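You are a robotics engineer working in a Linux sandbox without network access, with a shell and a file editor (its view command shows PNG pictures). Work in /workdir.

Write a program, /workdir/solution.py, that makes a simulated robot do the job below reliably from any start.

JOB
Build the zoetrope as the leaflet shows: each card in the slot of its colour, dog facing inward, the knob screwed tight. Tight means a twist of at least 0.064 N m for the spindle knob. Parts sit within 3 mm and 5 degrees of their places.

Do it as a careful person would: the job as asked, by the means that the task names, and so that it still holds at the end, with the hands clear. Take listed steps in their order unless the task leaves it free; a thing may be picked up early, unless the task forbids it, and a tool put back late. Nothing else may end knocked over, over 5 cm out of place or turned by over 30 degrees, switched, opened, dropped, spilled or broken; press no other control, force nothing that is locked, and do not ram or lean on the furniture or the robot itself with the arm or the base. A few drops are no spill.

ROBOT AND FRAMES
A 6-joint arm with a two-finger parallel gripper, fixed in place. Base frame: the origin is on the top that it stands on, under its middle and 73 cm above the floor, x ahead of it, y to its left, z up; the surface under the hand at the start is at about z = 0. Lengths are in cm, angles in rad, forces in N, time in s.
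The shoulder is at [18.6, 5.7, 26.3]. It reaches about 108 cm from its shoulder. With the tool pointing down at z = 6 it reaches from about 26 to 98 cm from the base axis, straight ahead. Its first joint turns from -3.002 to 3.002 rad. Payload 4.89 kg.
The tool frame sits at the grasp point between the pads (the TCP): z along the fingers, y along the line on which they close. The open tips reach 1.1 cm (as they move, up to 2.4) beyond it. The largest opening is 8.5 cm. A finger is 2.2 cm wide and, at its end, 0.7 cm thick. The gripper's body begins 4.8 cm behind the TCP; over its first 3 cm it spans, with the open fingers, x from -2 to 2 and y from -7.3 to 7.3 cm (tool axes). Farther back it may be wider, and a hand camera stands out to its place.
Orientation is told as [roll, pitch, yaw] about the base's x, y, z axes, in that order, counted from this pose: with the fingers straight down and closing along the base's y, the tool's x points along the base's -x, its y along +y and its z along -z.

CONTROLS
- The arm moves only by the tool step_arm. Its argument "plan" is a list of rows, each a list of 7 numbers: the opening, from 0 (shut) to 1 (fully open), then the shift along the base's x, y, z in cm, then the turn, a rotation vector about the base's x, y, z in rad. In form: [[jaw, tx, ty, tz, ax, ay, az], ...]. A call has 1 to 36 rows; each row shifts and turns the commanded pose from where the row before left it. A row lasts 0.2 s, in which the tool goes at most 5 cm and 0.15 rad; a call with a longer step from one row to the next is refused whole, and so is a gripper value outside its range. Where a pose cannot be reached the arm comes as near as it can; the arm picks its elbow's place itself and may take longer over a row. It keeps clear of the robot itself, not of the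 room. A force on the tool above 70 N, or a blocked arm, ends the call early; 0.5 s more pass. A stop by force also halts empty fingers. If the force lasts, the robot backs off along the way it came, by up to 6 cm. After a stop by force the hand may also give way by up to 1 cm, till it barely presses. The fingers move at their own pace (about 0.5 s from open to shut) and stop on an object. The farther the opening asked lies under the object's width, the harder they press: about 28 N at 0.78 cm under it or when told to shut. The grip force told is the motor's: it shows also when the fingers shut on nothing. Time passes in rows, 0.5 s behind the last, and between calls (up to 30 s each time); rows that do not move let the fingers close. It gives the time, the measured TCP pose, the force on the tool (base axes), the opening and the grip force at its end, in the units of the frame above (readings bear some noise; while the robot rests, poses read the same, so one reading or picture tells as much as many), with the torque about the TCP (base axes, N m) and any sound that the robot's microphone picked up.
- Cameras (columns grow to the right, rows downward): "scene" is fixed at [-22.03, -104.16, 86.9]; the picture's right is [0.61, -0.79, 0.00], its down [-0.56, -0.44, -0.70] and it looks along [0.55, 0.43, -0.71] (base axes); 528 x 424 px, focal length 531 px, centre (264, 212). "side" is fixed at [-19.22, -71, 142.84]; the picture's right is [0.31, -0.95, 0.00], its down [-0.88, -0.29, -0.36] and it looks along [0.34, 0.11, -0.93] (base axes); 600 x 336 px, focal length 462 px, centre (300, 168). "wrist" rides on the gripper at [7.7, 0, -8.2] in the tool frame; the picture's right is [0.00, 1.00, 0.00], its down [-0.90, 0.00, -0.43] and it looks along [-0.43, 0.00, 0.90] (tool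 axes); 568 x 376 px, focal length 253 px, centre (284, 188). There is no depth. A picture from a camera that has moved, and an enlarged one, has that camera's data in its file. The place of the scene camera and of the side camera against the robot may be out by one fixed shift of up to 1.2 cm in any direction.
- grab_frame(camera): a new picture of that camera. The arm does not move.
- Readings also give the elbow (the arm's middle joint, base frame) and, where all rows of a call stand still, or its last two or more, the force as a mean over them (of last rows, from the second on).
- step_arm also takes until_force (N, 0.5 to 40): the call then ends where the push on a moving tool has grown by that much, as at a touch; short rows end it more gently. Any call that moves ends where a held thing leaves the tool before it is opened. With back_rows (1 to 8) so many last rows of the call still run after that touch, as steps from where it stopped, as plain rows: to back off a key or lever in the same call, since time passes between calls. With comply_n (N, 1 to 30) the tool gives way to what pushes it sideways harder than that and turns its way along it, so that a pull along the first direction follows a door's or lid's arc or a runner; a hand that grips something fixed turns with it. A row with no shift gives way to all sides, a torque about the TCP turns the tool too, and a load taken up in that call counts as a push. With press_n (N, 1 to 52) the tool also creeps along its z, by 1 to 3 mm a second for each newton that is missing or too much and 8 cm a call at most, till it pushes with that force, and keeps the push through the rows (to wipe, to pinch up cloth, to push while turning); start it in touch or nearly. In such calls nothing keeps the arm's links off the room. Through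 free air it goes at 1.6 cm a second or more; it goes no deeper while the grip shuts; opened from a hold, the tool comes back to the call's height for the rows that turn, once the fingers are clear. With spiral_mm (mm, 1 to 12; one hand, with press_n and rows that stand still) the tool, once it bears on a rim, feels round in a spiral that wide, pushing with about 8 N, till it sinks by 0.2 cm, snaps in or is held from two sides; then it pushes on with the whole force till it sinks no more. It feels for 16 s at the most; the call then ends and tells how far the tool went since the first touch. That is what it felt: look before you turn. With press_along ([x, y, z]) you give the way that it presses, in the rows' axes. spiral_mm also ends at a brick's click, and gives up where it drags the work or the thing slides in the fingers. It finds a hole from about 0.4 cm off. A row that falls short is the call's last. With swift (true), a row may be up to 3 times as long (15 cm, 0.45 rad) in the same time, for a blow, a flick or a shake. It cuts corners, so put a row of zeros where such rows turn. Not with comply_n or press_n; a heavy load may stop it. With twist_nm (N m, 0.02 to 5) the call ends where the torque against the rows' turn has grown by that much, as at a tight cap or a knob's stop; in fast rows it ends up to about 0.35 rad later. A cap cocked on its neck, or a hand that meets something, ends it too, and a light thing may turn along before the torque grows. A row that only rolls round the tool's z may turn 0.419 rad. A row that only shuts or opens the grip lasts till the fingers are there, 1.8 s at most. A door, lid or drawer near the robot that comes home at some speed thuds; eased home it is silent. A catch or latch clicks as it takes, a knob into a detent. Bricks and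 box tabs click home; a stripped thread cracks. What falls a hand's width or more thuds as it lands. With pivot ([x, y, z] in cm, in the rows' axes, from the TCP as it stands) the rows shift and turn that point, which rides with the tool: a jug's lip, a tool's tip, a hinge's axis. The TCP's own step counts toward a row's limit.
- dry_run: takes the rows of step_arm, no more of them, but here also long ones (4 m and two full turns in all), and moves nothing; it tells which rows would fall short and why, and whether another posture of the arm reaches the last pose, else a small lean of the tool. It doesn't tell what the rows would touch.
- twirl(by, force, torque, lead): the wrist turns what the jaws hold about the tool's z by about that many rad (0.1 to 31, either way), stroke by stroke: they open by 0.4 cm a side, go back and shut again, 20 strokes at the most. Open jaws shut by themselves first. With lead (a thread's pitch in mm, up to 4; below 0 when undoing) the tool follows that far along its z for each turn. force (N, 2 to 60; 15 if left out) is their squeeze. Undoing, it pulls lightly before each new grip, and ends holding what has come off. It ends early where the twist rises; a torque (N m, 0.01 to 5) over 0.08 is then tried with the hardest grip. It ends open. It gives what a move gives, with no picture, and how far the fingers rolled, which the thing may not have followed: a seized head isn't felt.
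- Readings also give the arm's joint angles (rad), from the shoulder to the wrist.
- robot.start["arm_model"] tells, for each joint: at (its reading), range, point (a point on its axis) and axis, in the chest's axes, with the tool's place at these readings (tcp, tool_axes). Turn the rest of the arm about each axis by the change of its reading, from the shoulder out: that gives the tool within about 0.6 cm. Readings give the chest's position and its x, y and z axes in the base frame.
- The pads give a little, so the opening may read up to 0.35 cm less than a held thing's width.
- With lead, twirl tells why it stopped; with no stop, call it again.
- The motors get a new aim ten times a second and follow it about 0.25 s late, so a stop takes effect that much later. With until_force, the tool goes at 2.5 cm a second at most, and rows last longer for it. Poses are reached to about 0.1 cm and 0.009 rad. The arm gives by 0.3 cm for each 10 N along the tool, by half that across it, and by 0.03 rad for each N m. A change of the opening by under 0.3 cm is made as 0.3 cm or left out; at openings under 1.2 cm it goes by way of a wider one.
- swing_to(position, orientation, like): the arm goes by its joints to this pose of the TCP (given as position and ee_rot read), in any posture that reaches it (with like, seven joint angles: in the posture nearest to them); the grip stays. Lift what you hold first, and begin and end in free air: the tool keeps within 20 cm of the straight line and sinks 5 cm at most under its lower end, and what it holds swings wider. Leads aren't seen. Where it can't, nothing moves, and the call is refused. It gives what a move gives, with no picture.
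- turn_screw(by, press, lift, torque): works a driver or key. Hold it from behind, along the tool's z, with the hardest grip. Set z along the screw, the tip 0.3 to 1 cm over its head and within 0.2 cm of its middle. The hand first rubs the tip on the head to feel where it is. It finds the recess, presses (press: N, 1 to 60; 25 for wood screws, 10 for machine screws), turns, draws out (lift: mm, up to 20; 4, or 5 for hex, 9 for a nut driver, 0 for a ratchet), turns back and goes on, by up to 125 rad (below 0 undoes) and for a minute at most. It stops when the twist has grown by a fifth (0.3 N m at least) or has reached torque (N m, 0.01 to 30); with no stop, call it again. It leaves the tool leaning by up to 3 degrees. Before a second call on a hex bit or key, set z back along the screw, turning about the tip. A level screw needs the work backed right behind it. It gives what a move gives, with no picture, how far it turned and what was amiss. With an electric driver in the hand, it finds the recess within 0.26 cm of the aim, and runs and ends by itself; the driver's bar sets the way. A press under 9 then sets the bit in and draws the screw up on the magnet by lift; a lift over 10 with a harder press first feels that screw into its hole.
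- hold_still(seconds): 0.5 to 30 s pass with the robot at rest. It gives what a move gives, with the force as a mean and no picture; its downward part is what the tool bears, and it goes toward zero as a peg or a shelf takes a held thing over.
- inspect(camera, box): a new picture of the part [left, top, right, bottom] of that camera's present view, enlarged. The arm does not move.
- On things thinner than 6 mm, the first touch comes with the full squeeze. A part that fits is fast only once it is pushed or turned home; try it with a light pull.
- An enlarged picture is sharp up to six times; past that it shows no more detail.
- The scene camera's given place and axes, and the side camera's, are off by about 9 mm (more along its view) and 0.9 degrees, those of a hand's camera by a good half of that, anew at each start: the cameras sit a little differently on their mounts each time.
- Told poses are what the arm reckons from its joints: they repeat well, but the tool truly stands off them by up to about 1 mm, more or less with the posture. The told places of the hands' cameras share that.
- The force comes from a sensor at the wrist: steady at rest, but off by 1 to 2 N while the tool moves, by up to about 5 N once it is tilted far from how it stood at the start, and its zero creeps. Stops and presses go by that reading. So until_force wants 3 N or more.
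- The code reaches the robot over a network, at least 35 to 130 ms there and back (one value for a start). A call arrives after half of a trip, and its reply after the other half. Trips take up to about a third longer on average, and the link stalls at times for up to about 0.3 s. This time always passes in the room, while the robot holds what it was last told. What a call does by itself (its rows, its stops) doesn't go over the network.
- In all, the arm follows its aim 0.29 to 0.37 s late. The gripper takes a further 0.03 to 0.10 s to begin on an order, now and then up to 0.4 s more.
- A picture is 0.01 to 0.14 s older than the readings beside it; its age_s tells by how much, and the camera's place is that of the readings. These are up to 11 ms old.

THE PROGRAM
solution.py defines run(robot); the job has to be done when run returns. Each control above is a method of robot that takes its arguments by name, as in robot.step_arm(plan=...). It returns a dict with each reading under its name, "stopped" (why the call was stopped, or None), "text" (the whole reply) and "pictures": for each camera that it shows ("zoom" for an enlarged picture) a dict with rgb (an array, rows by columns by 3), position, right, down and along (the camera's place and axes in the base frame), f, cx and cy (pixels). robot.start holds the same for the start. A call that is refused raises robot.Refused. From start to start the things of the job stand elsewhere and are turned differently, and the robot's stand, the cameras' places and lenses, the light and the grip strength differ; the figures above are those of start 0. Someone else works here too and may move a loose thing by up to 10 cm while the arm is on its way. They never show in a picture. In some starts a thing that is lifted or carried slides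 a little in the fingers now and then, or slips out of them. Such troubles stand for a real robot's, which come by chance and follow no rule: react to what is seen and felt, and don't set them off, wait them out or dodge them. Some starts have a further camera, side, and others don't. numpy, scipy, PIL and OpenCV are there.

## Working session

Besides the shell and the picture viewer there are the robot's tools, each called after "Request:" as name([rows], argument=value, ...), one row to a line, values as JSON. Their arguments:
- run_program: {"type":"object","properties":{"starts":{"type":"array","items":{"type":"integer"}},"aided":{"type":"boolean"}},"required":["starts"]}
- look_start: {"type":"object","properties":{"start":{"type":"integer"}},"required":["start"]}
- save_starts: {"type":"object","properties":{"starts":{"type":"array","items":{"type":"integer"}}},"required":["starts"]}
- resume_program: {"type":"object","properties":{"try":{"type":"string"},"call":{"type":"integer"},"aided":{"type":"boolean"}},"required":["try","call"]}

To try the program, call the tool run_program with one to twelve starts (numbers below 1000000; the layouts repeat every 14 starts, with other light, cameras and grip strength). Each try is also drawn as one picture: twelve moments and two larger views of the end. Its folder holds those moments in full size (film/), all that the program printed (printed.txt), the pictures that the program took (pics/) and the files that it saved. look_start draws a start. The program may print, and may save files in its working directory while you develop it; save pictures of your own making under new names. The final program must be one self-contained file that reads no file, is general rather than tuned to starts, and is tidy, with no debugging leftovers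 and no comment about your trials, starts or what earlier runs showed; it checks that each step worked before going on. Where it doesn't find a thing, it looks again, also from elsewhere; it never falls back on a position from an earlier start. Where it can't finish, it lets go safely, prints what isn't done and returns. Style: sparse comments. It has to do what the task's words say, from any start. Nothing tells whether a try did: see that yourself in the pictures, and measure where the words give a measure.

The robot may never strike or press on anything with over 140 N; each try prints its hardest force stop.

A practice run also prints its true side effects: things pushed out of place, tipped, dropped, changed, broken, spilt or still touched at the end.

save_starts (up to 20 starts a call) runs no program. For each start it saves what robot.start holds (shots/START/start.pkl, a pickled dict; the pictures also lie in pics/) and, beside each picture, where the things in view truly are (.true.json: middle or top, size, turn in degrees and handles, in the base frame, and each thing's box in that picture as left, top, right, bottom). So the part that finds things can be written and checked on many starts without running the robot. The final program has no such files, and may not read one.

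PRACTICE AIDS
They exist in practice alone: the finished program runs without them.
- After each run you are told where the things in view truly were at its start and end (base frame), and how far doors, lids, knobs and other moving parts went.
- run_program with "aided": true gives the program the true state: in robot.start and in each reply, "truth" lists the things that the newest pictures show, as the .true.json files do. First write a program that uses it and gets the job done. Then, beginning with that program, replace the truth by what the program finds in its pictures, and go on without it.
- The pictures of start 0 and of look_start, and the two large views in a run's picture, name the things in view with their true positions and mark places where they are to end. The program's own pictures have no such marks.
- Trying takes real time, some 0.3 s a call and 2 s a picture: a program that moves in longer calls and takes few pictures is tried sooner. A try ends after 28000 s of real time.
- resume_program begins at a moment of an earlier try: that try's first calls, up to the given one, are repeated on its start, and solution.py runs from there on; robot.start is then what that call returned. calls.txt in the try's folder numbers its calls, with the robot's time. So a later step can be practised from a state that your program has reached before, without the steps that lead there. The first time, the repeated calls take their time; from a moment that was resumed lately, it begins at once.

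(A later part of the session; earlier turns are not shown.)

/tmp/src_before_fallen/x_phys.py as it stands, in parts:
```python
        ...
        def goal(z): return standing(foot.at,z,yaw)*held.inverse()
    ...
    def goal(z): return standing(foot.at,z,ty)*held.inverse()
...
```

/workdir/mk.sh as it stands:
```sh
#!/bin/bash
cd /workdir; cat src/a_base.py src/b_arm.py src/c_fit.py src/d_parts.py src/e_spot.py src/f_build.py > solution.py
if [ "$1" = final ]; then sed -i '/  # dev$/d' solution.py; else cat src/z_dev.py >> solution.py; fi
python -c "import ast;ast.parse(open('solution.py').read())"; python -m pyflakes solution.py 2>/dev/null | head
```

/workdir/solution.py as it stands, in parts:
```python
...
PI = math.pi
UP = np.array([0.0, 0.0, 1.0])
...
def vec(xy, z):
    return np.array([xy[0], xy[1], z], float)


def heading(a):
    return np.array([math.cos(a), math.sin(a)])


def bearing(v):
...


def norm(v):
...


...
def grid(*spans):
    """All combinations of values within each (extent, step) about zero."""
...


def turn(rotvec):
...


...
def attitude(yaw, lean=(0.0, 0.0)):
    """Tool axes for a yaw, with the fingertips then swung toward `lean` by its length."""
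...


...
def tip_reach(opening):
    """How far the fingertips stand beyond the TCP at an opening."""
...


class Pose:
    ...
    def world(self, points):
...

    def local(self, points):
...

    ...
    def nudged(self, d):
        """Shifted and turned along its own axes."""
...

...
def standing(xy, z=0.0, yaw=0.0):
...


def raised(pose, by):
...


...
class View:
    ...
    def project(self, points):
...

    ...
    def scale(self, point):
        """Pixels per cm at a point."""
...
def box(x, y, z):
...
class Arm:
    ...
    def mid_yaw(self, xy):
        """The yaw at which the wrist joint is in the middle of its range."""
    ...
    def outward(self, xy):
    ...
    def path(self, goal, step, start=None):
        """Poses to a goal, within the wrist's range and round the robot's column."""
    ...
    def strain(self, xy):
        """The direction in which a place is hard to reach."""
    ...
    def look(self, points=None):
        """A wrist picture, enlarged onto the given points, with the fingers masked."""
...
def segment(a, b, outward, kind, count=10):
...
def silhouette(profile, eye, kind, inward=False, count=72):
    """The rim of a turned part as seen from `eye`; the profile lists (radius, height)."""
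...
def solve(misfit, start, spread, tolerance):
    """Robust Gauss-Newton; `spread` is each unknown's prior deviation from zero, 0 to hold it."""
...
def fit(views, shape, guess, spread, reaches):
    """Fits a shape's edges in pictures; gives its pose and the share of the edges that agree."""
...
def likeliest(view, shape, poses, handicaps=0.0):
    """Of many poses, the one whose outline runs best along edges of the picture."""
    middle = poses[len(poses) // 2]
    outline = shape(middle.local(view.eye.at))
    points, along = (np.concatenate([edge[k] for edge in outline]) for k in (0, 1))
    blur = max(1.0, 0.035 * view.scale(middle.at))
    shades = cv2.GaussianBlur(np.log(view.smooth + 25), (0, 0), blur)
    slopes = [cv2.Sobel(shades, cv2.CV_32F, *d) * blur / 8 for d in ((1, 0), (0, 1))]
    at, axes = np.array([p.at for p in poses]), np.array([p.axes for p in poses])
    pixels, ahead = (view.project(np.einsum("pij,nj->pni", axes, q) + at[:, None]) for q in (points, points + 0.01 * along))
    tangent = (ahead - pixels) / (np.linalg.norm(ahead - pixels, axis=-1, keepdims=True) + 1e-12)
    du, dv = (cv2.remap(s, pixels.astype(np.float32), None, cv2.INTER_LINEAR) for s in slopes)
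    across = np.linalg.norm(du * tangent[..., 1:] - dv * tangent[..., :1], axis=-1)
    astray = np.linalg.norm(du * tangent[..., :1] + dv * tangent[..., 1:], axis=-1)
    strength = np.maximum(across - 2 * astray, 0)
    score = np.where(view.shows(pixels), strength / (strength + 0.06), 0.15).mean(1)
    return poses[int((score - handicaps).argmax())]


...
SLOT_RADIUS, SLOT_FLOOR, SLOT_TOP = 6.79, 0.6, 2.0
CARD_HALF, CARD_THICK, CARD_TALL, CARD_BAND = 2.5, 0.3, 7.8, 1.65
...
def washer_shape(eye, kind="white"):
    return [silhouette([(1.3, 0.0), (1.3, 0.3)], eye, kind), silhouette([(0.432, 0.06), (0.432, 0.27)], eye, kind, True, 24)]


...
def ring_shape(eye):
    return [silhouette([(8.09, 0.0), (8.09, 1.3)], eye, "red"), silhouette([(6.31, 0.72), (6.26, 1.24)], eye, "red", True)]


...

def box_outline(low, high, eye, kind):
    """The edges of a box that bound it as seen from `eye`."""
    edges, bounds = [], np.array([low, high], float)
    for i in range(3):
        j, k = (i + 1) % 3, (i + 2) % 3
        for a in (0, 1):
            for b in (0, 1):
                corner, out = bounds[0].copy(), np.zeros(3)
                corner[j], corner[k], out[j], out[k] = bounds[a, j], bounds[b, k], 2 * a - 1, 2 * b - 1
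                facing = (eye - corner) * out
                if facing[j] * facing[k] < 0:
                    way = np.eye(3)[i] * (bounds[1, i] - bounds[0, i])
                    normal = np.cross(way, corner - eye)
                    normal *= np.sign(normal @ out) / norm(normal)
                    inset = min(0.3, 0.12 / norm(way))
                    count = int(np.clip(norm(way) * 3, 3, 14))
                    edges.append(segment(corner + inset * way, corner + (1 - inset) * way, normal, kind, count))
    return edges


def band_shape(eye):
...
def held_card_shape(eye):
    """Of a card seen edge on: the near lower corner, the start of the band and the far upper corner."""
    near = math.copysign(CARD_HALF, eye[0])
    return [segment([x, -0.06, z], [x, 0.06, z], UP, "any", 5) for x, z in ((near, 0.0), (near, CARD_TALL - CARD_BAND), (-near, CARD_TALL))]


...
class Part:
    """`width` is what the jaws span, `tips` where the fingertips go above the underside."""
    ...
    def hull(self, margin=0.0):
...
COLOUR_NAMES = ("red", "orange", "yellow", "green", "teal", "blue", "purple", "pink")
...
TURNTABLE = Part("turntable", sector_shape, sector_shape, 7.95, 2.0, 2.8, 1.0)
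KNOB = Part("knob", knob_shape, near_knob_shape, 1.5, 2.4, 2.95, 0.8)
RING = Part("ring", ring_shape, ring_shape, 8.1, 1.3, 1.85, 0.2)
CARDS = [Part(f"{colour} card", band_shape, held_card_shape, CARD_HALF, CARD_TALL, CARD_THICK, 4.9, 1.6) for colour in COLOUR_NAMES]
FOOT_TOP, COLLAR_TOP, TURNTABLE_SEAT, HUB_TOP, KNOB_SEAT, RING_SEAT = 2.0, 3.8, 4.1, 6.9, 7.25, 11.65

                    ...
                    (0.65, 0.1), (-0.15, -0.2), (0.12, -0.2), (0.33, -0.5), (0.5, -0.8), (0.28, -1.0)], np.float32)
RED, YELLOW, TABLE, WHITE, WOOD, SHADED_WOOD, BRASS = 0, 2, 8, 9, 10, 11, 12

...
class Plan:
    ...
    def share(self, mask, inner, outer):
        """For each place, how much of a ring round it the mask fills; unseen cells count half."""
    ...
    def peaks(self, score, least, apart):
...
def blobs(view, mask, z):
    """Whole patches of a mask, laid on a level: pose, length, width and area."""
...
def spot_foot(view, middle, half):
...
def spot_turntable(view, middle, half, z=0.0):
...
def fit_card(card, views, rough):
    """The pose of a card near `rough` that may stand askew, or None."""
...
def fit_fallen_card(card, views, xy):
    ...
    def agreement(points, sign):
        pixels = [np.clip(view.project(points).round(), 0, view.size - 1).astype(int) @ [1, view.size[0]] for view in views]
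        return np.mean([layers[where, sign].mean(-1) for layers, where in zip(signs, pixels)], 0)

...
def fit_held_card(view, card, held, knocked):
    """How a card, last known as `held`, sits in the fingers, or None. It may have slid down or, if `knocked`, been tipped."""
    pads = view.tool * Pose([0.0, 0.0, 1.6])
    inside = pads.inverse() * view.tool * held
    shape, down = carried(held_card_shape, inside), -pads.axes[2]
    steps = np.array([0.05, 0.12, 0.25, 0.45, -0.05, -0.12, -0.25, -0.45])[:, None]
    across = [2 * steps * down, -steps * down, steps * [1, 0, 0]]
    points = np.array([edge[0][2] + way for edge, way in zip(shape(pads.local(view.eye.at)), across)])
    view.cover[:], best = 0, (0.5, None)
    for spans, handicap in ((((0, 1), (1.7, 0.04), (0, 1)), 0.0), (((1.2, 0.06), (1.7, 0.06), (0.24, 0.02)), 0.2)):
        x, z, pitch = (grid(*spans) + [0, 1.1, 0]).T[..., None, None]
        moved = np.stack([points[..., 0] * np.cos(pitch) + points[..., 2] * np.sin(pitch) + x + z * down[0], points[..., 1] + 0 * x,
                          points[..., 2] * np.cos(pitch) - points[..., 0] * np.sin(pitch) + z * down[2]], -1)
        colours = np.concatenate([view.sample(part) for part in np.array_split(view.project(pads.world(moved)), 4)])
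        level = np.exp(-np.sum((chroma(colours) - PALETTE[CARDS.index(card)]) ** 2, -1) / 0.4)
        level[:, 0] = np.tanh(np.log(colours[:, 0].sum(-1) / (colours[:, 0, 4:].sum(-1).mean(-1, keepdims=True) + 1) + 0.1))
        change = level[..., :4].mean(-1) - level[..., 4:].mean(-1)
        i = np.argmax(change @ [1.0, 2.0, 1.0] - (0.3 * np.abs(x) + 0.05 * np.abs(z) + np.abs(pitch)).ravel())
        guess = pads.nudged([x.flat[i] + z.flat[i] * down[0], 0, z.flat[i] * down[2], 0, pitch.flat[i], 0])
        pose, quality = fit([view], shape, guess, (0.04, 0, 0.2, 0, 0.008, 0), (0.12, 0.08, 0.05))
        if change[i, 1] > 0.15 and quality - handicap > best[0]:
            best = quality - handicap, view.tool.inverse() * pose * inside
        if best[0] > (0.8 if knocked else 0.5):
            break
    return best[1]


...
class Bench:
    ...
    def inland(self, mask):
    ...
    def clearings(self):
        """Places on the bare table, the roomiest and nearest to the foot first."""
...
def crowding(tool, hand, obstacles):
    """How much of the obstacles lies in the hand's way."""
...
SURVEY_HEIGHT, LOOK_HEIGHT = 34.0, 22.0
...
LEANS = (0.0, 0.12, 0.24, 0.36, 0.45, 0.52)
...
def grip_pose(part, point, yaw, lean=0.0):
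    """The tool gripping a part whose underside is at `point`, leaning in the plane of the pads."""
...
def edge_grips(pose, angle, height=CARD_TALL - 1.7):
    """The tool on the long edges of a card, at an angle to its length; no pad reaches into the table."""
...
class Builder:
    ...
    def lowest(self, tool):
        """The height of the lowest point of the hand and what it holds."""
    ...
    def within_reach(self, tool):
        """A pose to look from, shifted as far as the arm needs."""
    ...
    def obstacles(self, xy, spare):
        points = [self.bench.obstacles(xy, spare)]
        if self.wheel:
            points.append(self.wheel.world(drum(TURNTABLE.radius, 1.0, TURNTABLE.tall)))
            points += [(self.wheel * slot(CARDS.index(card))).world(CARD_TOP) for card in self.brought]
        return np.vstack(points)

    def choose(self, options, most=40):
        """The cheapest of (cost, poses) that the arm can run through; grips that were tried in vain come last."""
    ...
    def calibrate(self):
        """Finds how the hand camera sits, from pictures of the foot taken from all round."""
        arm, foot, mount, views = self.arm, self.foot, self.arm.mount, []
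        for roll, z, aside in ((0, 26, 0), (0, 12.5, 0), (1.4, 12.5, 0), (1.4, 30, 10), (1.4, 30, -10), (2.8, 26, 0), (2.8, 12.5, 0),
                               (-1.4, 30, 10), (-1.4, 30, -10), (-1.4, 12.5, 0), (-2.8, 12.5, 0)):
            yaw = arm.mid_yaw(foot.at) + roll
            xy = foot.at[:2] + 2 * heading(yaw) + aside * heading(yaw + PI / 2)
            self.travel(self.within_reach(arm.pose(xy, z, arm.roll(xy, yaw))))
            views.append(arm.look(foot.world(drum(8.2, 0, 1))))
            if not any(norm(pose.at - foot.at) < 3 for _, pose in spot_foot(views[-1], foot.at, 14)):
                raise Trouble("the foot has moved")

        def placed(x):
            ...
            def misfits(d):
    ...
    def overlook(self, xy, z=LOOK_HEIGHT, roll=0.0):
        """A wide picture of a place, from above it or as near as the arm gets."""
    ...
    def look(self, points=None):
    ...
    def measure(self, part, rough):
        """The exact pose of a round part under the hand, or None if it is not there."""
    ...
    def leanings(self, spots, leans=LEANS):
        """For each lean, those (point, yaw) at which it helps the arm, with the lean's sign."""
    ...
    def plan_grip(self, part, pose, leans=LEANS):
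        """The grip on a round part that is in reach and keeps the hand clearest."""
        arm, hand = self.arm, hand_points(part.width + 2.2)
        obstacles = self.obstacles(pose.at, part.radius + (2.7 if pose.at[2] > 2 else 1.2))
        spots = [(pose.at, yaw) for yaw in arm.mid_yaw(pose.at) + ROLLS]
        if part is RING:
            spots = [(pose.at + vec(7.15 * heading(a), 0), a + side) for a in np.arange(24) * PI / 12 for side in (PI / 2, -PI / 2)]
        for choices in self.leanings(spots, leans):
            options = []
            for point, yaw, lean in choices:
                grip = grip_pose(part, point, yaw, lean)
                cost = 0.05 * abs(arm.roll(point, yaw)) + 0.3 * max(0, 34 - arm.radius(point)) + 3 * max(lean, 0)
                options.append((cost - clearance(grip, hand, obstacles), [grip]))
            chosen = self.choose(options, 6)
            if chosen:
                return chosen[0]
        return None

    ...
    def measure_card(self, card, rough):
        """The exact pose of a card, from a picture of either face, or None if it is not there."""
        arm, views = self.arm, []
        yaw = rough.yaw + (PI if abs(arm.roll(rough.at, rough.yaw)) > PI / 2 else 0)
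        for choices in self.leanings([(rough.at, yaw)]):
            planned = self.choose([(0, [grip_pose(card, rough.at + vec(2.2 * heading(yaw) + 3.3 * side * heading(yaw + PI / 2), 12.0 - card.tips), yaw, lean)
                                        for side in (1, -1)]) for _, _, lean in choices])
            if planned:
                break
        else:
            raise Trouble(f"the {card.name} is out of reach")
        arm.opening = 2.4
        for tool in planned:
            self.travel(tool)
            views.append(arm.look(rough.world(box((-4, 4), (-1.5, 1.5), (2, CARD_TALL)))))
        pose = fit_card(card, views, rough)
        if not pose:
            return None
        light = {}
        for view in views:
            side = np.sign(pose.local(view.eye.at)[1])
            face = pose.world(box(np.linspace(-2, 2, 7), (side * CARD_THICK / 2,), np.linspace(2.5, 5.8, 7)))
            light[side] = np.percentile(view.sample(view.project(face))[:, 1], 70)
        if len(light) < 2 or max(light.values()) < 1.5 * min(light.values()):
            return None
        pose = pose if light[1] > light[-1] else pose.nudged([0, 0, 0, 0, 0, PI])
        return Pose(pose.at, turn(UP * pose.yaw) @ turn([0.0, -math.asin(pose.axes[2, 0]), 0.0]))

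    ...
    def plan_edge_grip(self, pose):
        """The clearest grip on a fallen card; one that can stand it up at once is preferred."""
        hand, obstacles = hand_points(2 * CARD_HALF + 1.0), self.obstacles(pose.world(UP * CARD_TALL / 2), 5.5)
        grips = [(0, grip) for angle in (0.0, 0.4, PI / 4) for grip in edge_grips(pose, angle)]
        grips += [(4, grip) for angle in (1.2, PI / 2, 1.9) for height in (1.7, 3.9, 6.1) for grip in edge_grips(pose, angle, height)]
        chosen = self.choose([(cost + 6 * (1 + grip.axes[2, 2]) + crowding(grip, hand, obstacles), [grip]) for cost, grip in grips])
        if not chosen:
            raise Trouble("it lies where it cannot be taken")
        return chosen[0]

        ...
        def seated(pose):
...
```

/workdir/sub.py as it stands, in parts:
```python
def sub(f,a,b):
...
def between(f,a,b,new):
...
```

```bash
cd /workdir; cp -r src /tmp/src_before_tidy; cat > /tmp/p.py <<'EOF'
from sub import *
R={A:{},B:{},C:{},D:{},E:{},F:{}}
R[A][42]='''    values = [np.arange(-round(extent / step), round(extent / step) + 1) * step for extent, step in spans]
    return np.stack(np.meshgrid(*values, indexing="ij"), -1).reshape(-1, len(spans))'''
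R[B][56]='''        limit = self.roll_limit - 0.1
        return Pose(vec(xy, z), attitude(self.mid_yaw(xy) + float(np.clip(roll, -limit, limit)), lean))'''
R[B][93]='''                axes = attitude(self.mid_yaw(p) + roll0 + (roll - roll0) * t, lean0 + (lean - lean0) * t)
                poses.append(Pose(p, axes))'''
R[B][115]='''            beyond = Pose(goal.at + vec(self.strain(goal.at) * spare, 0), goal.axes)
            poses += self.path(beyond, 4.0, poses[-1])[::-6][::-1]'''
R[C][60]='''        outside = view.project(world + 0.01 * outward[keep] @ pose.axes.T) - pixels
        normal *= np.sign(np.sum(normal * outside, 1))[:, None]'''
R[C][121]='''    pixels, ahead = (view.project(np.einsum("pij,nj->pni", axes, q) + at[:, None])
                     for q in (points, points + 0.01 * along))'''
R[D][31]='''    return [silhouette([(1.3, 0.0), (1.3, 0.3)], eye, kind),
            silhouette([(0.432, 0.06), (0.432, 0.27)], eye, kind, True, 24)]'''
R[D][39]='''    return [silhouette([(8.09, 0.0), (8.09, 1.3)], eye, "red"),
            silhouette([(6.31, 0.72), (6.26, 1.24)], eye, "red", True)]'''
R[D][83]='''    return card_outline(CARD_TALL - CARD_BAND, CARD_TALL, eye, "step")'''
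R[D][87]='''    return band_shape(eye) + card_outline(0.0, CARD_TALL - CARD_BAND, eye, "any")'''
R[D][93]='''    return [segment([x, -0.06, z], [x, 0.06, z], UP, "any", 5)
            for x, z in ((near, 0.0), (near, CARD_TALL - CARD_BAND), (-near, CARD_TALL))]'''
R[D][111]='''            sides = [(-half - margin, half + margin) for half in (CARD_HALF, CARD_THICK / 2)]
            return box(*sides, (-margin, CARD_TALL + margin))'''
R[D][121]='''CARDS = [Part(f"{colour} card", band_shape, held_card_shape, CARD_HALF, CARD_TALL, CARD_THICK, 4.9, 1.6)
         for colour in COLOUR_NAMES]'''
R[E][64]='''    score = plan.share(plan.warmth > 0.5, 0, 5.6) * (0.3 + 0.7 * plan.share(plan.warmth < 0.05, 7.5, 9.5))
    return plan.peaks(score, 0.6, 10)'''
R[E][70]='''    score = plan.share(red, 6.7, 7.8) * plan.share(plan.warmth < 0.05, 2, 5.4) * plan.share(~red, 9, 10)
    return plan.peaks(score, 0.4, 10)'''
R[E][86]='''            power = np.sum(seen ** 2) * ((wheels ** 2).sum(2) @ shown.sum((0, 2)))
            match = np.einsum("rac,kac->k", seen, wheels) / np.sqrt(power + 1e-9)'''
R[E][110]='''    brass = cv2.morphologyEx(brass.astype(np.uint8), cv2.MORPH_CLOSE, square)
    for pose, length, width, area in blobs(view, brass, 1.1):'''
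R[E][113]='''                likeness = 1.0 if (width > 2.8) == (part is KNOB) else 0.3
                found[part].append((area / length ** 2 * likeness, standing(pose.at)))'''
R[E][140]='''        middle, reach = tuple(view.project(rough.at)), 2 * view.scale(rough.at)
        near = [outline for outline in outlines if cv2.pointPolygonTest(outline, middle, True) > -reach]'''
R[E][144]='''        points = rough.nudged(d).world(corners)
        return np.concatenate([((view.project(points) @ ways).max(0) - extent) / view.scale(rough.at)'''
R[E][177]='''        pixels = [np.clip(view.project(points).round(), 0, view.size - 1).astype(int) @ [1, view.size[0]]
                  for view in views]'''
R[E][197]='''            angles = rng.normal(angles[order], 0.15 * size)
            angles[:, 1] = np.clip(angles[:, 1], *tilts)'''
R[E][207]='''    """How a card, last known as `held`, sits in the fingers, or None. It may have slid or, if `knocked`, tipped."""'''
R[E][217]='''        moved = np.stack([points[..., 0] * np.cos(pitch) + points[..., 2] * np.sin(pitch) + x + z * down[0],
                          points[..., 1] + 0 * x,'''
R[E][221]='''        light = colours[:, 0].sum(-1)
        level[:, 0] = np.tanh(np.log(light / (light[:, 4:].mean(-1, keepdims=True) + 1) + 0.1))'''
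R[E][237]='''        spins = [pose.nudged([0, 0, z, 0, 0, a]) for z, a in grid((1.2, 0.15), (0.34, 0.02))]
        pose = likeliest(view, part.shape, spins)'''
R[E][245]='''        slides = grid((0.6, 0.06), (1.0, 0.1), (0.18, 0.03))
        spread = (0.3, 0.3, 0.3, 0.1, 0.1, 0.1 if part is TURNTABLE else 0)'''
R[E][247]='''    guesses = [pads.nudged([x, 0, z, 0, pitch, 0]) for x, z, pitch in slides]
    guess = likeliest(view, shape, guesses, np.abs(slides) @ [0.1, 0.04, 0.3])'''
R[E][291]='''            heights = np.where(self.inland(depth < 12) < 17, np.minimum(2.5 * depth, 27), 0)
            self.walls = cv2.dilate(heights, np.ones((3, 3)))'''
R[E][311]='''        def merit(group):
            return min(sum(s[0] for s in group), 3) * math.exp(-norm(group[0][1].at[:2] - self.middle) / 25)

        seen = [s[1:] for s in self.sightings if s[0] is part and norm(s[2].at[:2] - self.middle) < self.HALF]'''
R[E][315]='''        group = max(groups, key=merit)'''
R[F][26]='''        tips = grip.world(box((-1.1, 1.1), (-3, 3), (tip_reach(2 * CARD_HALF),)))
        grip = raised(grip, max(0.0, 0.04 - tips[:, 2].min()))'''
R[F][51]='''        slide = self.part.tall - self.part.tips if self.part else 0.0
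        return raised(tool, max(0.0, self.top + 1.3 + slide - self.lowest(tool)))'''
R[F][93]='''            return any(norm(pose.at - old.at) < 0.5 and pose.axes[:, 1] @ old.axes[:, 1] > 0.9 for old in self.tried)'''
R[F][126]='''            if self.wheel:
                seen = spot_turntable(view, self.foot.at, 20, TURNTABLE_SEAT)
            else:
                seen = spot_foot(view, self.foot.at, 20)'''
R[F][136]='''        for roll, z, aside in ((0, 26, 0), (0, 12.5, 0), (1.4, 12.5, 0), (1.4, 30, 10), (1.4, 30, -10),
                               (2.8, 26, 0), (2.8, 12.5, 0),'''
R[F][159]='''            spread = [0.5] * 3 + [0.01] * 3 + [2, 2, 0.005]
            x = solve(lambda d: np.concatenate(misfits(d)), x, spread, max(reach / 3, 0.02))'''
R[F][231]='''                    beside = guess.world([0, 7 * side * np.sign(guess.local(self.foot.at)[1]), 0])
                    view = self.overlook(beside, LOOK_HEIGHT + 2)'''
R[F][245]='''            guesses = [rough.nudged([x, y, 0, 0, 0, a]) for x, y, a in grid((0.4, 0.1), (0.4, 0.1), (0.08, 0.02))]
            rough = likeliest(view, part.shape, guesses)'''
R[F][250]='''            guesses = [rough.nudged([x, y, 0, 0, 0, 0]) for x, y in grid((1.04, 0.08), (1.04, 0.08))]
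            guess = likeliest(view, kind.shape, guesses)'''
R[F][294]='''            spots = [(pose.at + vec(7.15 * heading(a), 0), a + side)
                     for a in np.arange(24) * PI / 12 for side in (PI / 2, -PI / 2)]'''
R[F][342]='''        pressing = self.arm.reply["finger_force"] > 4
        return pressing and self.part is not None and self.arm.width > max(self.part.width - 0.6, 0.15)'''
R[F][355]='''                rim = standing(rough.at[:2] - 6.1 * arm.outward(rough.at), SLOT_TOP - 0.5)
                grip = self.plan_grip(part, rim, LEANS + (0.64, 0.76))'''
R[F][378]='''        angles = bearing(arm.outward(pose.at)) + np.array(sorted(np.linspace(-1.35, 1.35, 9), key=abs))
        ways = [vec(-4.0 * heading(angle), 0) for angle in angles]'''
R[F][379]='''        way = min(ways, key=lambda d: sum(crowding(Pose(k * d) * over_rim, bodies, obstacles) / k for k in (1, 2)))'''
R[F][480]='''            pose = self.measure(part, self.wheel if part is TURNTABLE and self.wheel else raised(self.foot, seat))'''
R[F][553]=None
R[F][619]='''        grips += [(4, grip) for angle in (1.2, PI / 2, 1.9) for height in (1.7, 3.9, 6.1)
                  for grip in edge_grips(pose, angle, height)]'''
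R[F][620]='''        chosen = self.choose([(cost + 6 * (1 + grip.axes[2, 2]) + crowding(grip, hand, obstacles), [grip])
                              for cost, grip in grips])'''
R[F][628]='''        toppled = turn([-math.copysign(PI / 2, grip.axes[1, 2]), 0.0, 0.0])
        flat = Pose(UP * CARD_THICK / 2, toppled) * Pose(-UP * CARD_TALL / 2)'''
R[F][629]='''        in_front = (xy for xy in self.bench.clearings() if abs(bearing(self.arm.outward(xy))) < 1.75)
        for xy in itertools.islice(in_front, 8):'''
R[F][659]='''            aimed_at = eye - ray * (eye[2] - TURNTABLE_SEAT) / ray[2]
            return self.within_reach(Pose(pose.at + vec(self.foot.at - aimed_at, 0), pose.axes))'''
R[F][725]='''        view = self.look(place.world(card.hull(1.0)))
        return seated(fit_card(card, [view], place)) or seated(self.measure_card(card, place))'''
R[F][746]='''        view = self.look(seat.world(RING.hull(1.0)))
        pose, quality = fit([view], ring_shape, seat, (1, 1, 0.5, 0.05, 0.05, 0), (0.8, 0.4, 0.2, 0.1))'''
for f,m in R.items():
    L=open(f).read().split("\n")
    for n,t in m.items():
        if t is not None:
            assert len(L[n-1])>120,(f,n)
            L[n-1]=t
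    open(f,"w").write("\n".join(L))
between(F,"        for choices in self.leanings([(rough.at, yaw)]):","            if planned:",
'''        spots = [rough.at + vec(2.2 * heading(yaw) + 3.3 * side * heading(yaw + PI / 2), 12.0 - card.tips)
                 for side in (1, -1)]
        for choices in self.leanings([(rough.at, yaw)]):
            planned = self.choose([(0, [grip_pose(card, spot, yaw, lean) for spot in spots]) for _, _, lean in choices])
''')
sub(D,'''def box_outline(low, high, eye, kind):
    """The edges of a box that bound it as seen from `eye`."""
    edges, bounds = [], np.array([low, high], float)''','''def card_outline(low, high, eye, kind):
    """The edges that bound a card between two heights, as seen from `eye`."""
    edges, bounds = [], np.array([(-CARD_HALF, -CARD_THICK / 2, low), (CARD_HALF, CARD_THICK / 2, high)])''')
sub(E,"RED, YELLOW, TABLE, WHITE, WOOD, SHADED_WOOD, BRASS = 0, 2, 8","YELLOW, TABLE, WHITE, WOOD, SHADED_WOOD, BRASS = 2, 8")
EOF
python /tmp/p.py; cat sub.py; ./mk.sh final; awk 'length>120{print FILENAME":"FNR": "length}' solution.py; grep -n "def measure_card" -A 16 solution.py; grep -n box_outline solution.py; grep -n "for roll, z, aside" -A 3 solution.py
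```

```text
def sub(f,a,b):
    s=open(f).read(); assert s.count(a)==1,(f,a,s.count(a)); open(f,'w').write(s.replace(a,b))
def between(f,a,b,new):
    s=open(f).read(); assert s.count(a)==1,(a,s.count(a)); i=s.index(a); j=s.index(b,i+1); open(f,'w').write(s[:i]+new+s[j:])
A='src/a_base.py';B='src/b_arm.py';C='src/c_fit.py';D='src/d_parts.py';E='src/e_spot.py';F='src/f_build.py';Z='src/z_dev.py'
1531:    def measure_card(self, card, rough):
1532-        """The exact pose of a card, from a picture of either face, or None if it is not there."""
1533-        arm, views = self.arm, []
1534-        yaw = rough.yaw + (PI if abs(arm.roll(rough.at, rough.yaw)) > PI / 2 else 0)
1535-        spots = [rough.at + vec(2.2 * heading(yaw) + 3.3 * side * heading(yaw + PI / 2), 12.0 - card.tips)
1536-                 for side in (1, -1)]
1537-        for choices in self.leanings([(rough.at, yaw)]):
1538-            planned = self.choose([(0, [grip_pose(card, spot, yaw, lean) for spot in spots]) for _, _, lean in choices])
1539-            if planned:
1540-                break
1541-        else:
1542-            raise Trouble(f"the {card.name} is out of reach")
1543-        arm.opening = 2.4
1544-        for tool in planned:
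1545-            self.travel(tool)
1546-            views.append(arm.look(rough.world(box((-4, 4), (-1.5, 1.5), (2, CARD_TALL)))))
1547-        pose = fit_card(card, views, rough)
1112:        for roll, z, aside in ((0, 26, 0), (0, 12.5, 0), (1.4, 12.5, 0), (1.4, 30, 10), (1.4, 30, -10),
1113-                               (2.8, 26, 0), (2.8, 12.5, 0),
1114-                               (-1.4, 30, 10), (-1.4, 30, -10), (-1.4, 12.5, 0), (-2.8, 12.5, 0)):
1115-            yaw = arm.mid_yaw(foot.at) + roll
```

```bash
cd /workdir; python - <<'EOF'
from sub import *
sub(F,'''(1.4, 30, 10), (1.4, 30, -10),
                               (2.8, 26, 0), (2.8, 12.5, 0),
                               (-1.4, 30, 10), (-1.4, 30, -10), (-1.4, 12.5, 0), (-2.8, 12.5, 0)):''','''(1.4, 30, 10), (1.4, 30, -10), (2.8, 26, 0),
                               (2.8, 12.5, 0), (-1.4, 30, 10), (-1.4, 30, -10), (-1.4, 12.5, 0), (-2.8, 12.5, 0)):''')
EOF
./mk.sh final; awk 'length>120{print FILENAME":"FNR": "length}' solution.py; grep -n "print(" solution.py; grep -n "#" solution.py; python -c "import solution"; cp solution.py final_v1.py
```

```text
1408:            print(f"  while putting back: {trouble}")
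1453:            print(f"  the {part.name} stopped {self.underside() - seat:.1f} cm above its seat")
1698:            print(f"  the {card.name} stopped {self.underside() - place.at[2]:.1f} cm above its seat")
1744:                    print(f"Trouble with {name}: {trouble}")
1749:                print(f"Trouble with {name}: {trouble}")
1763:                print("Not done:", ", ".join(name for name, *_ in steps[done:]))
1766:            print("The zoetrope is built.")
589:# ln(red / green) and ln(blue / green) of the eight card colours, then of the other materials
1013:    # Moving about
1073:    # Finding things
1260:    # Taking and holding
1414:    # The spindle
1528:    # Cards
1714:    # Ring
```

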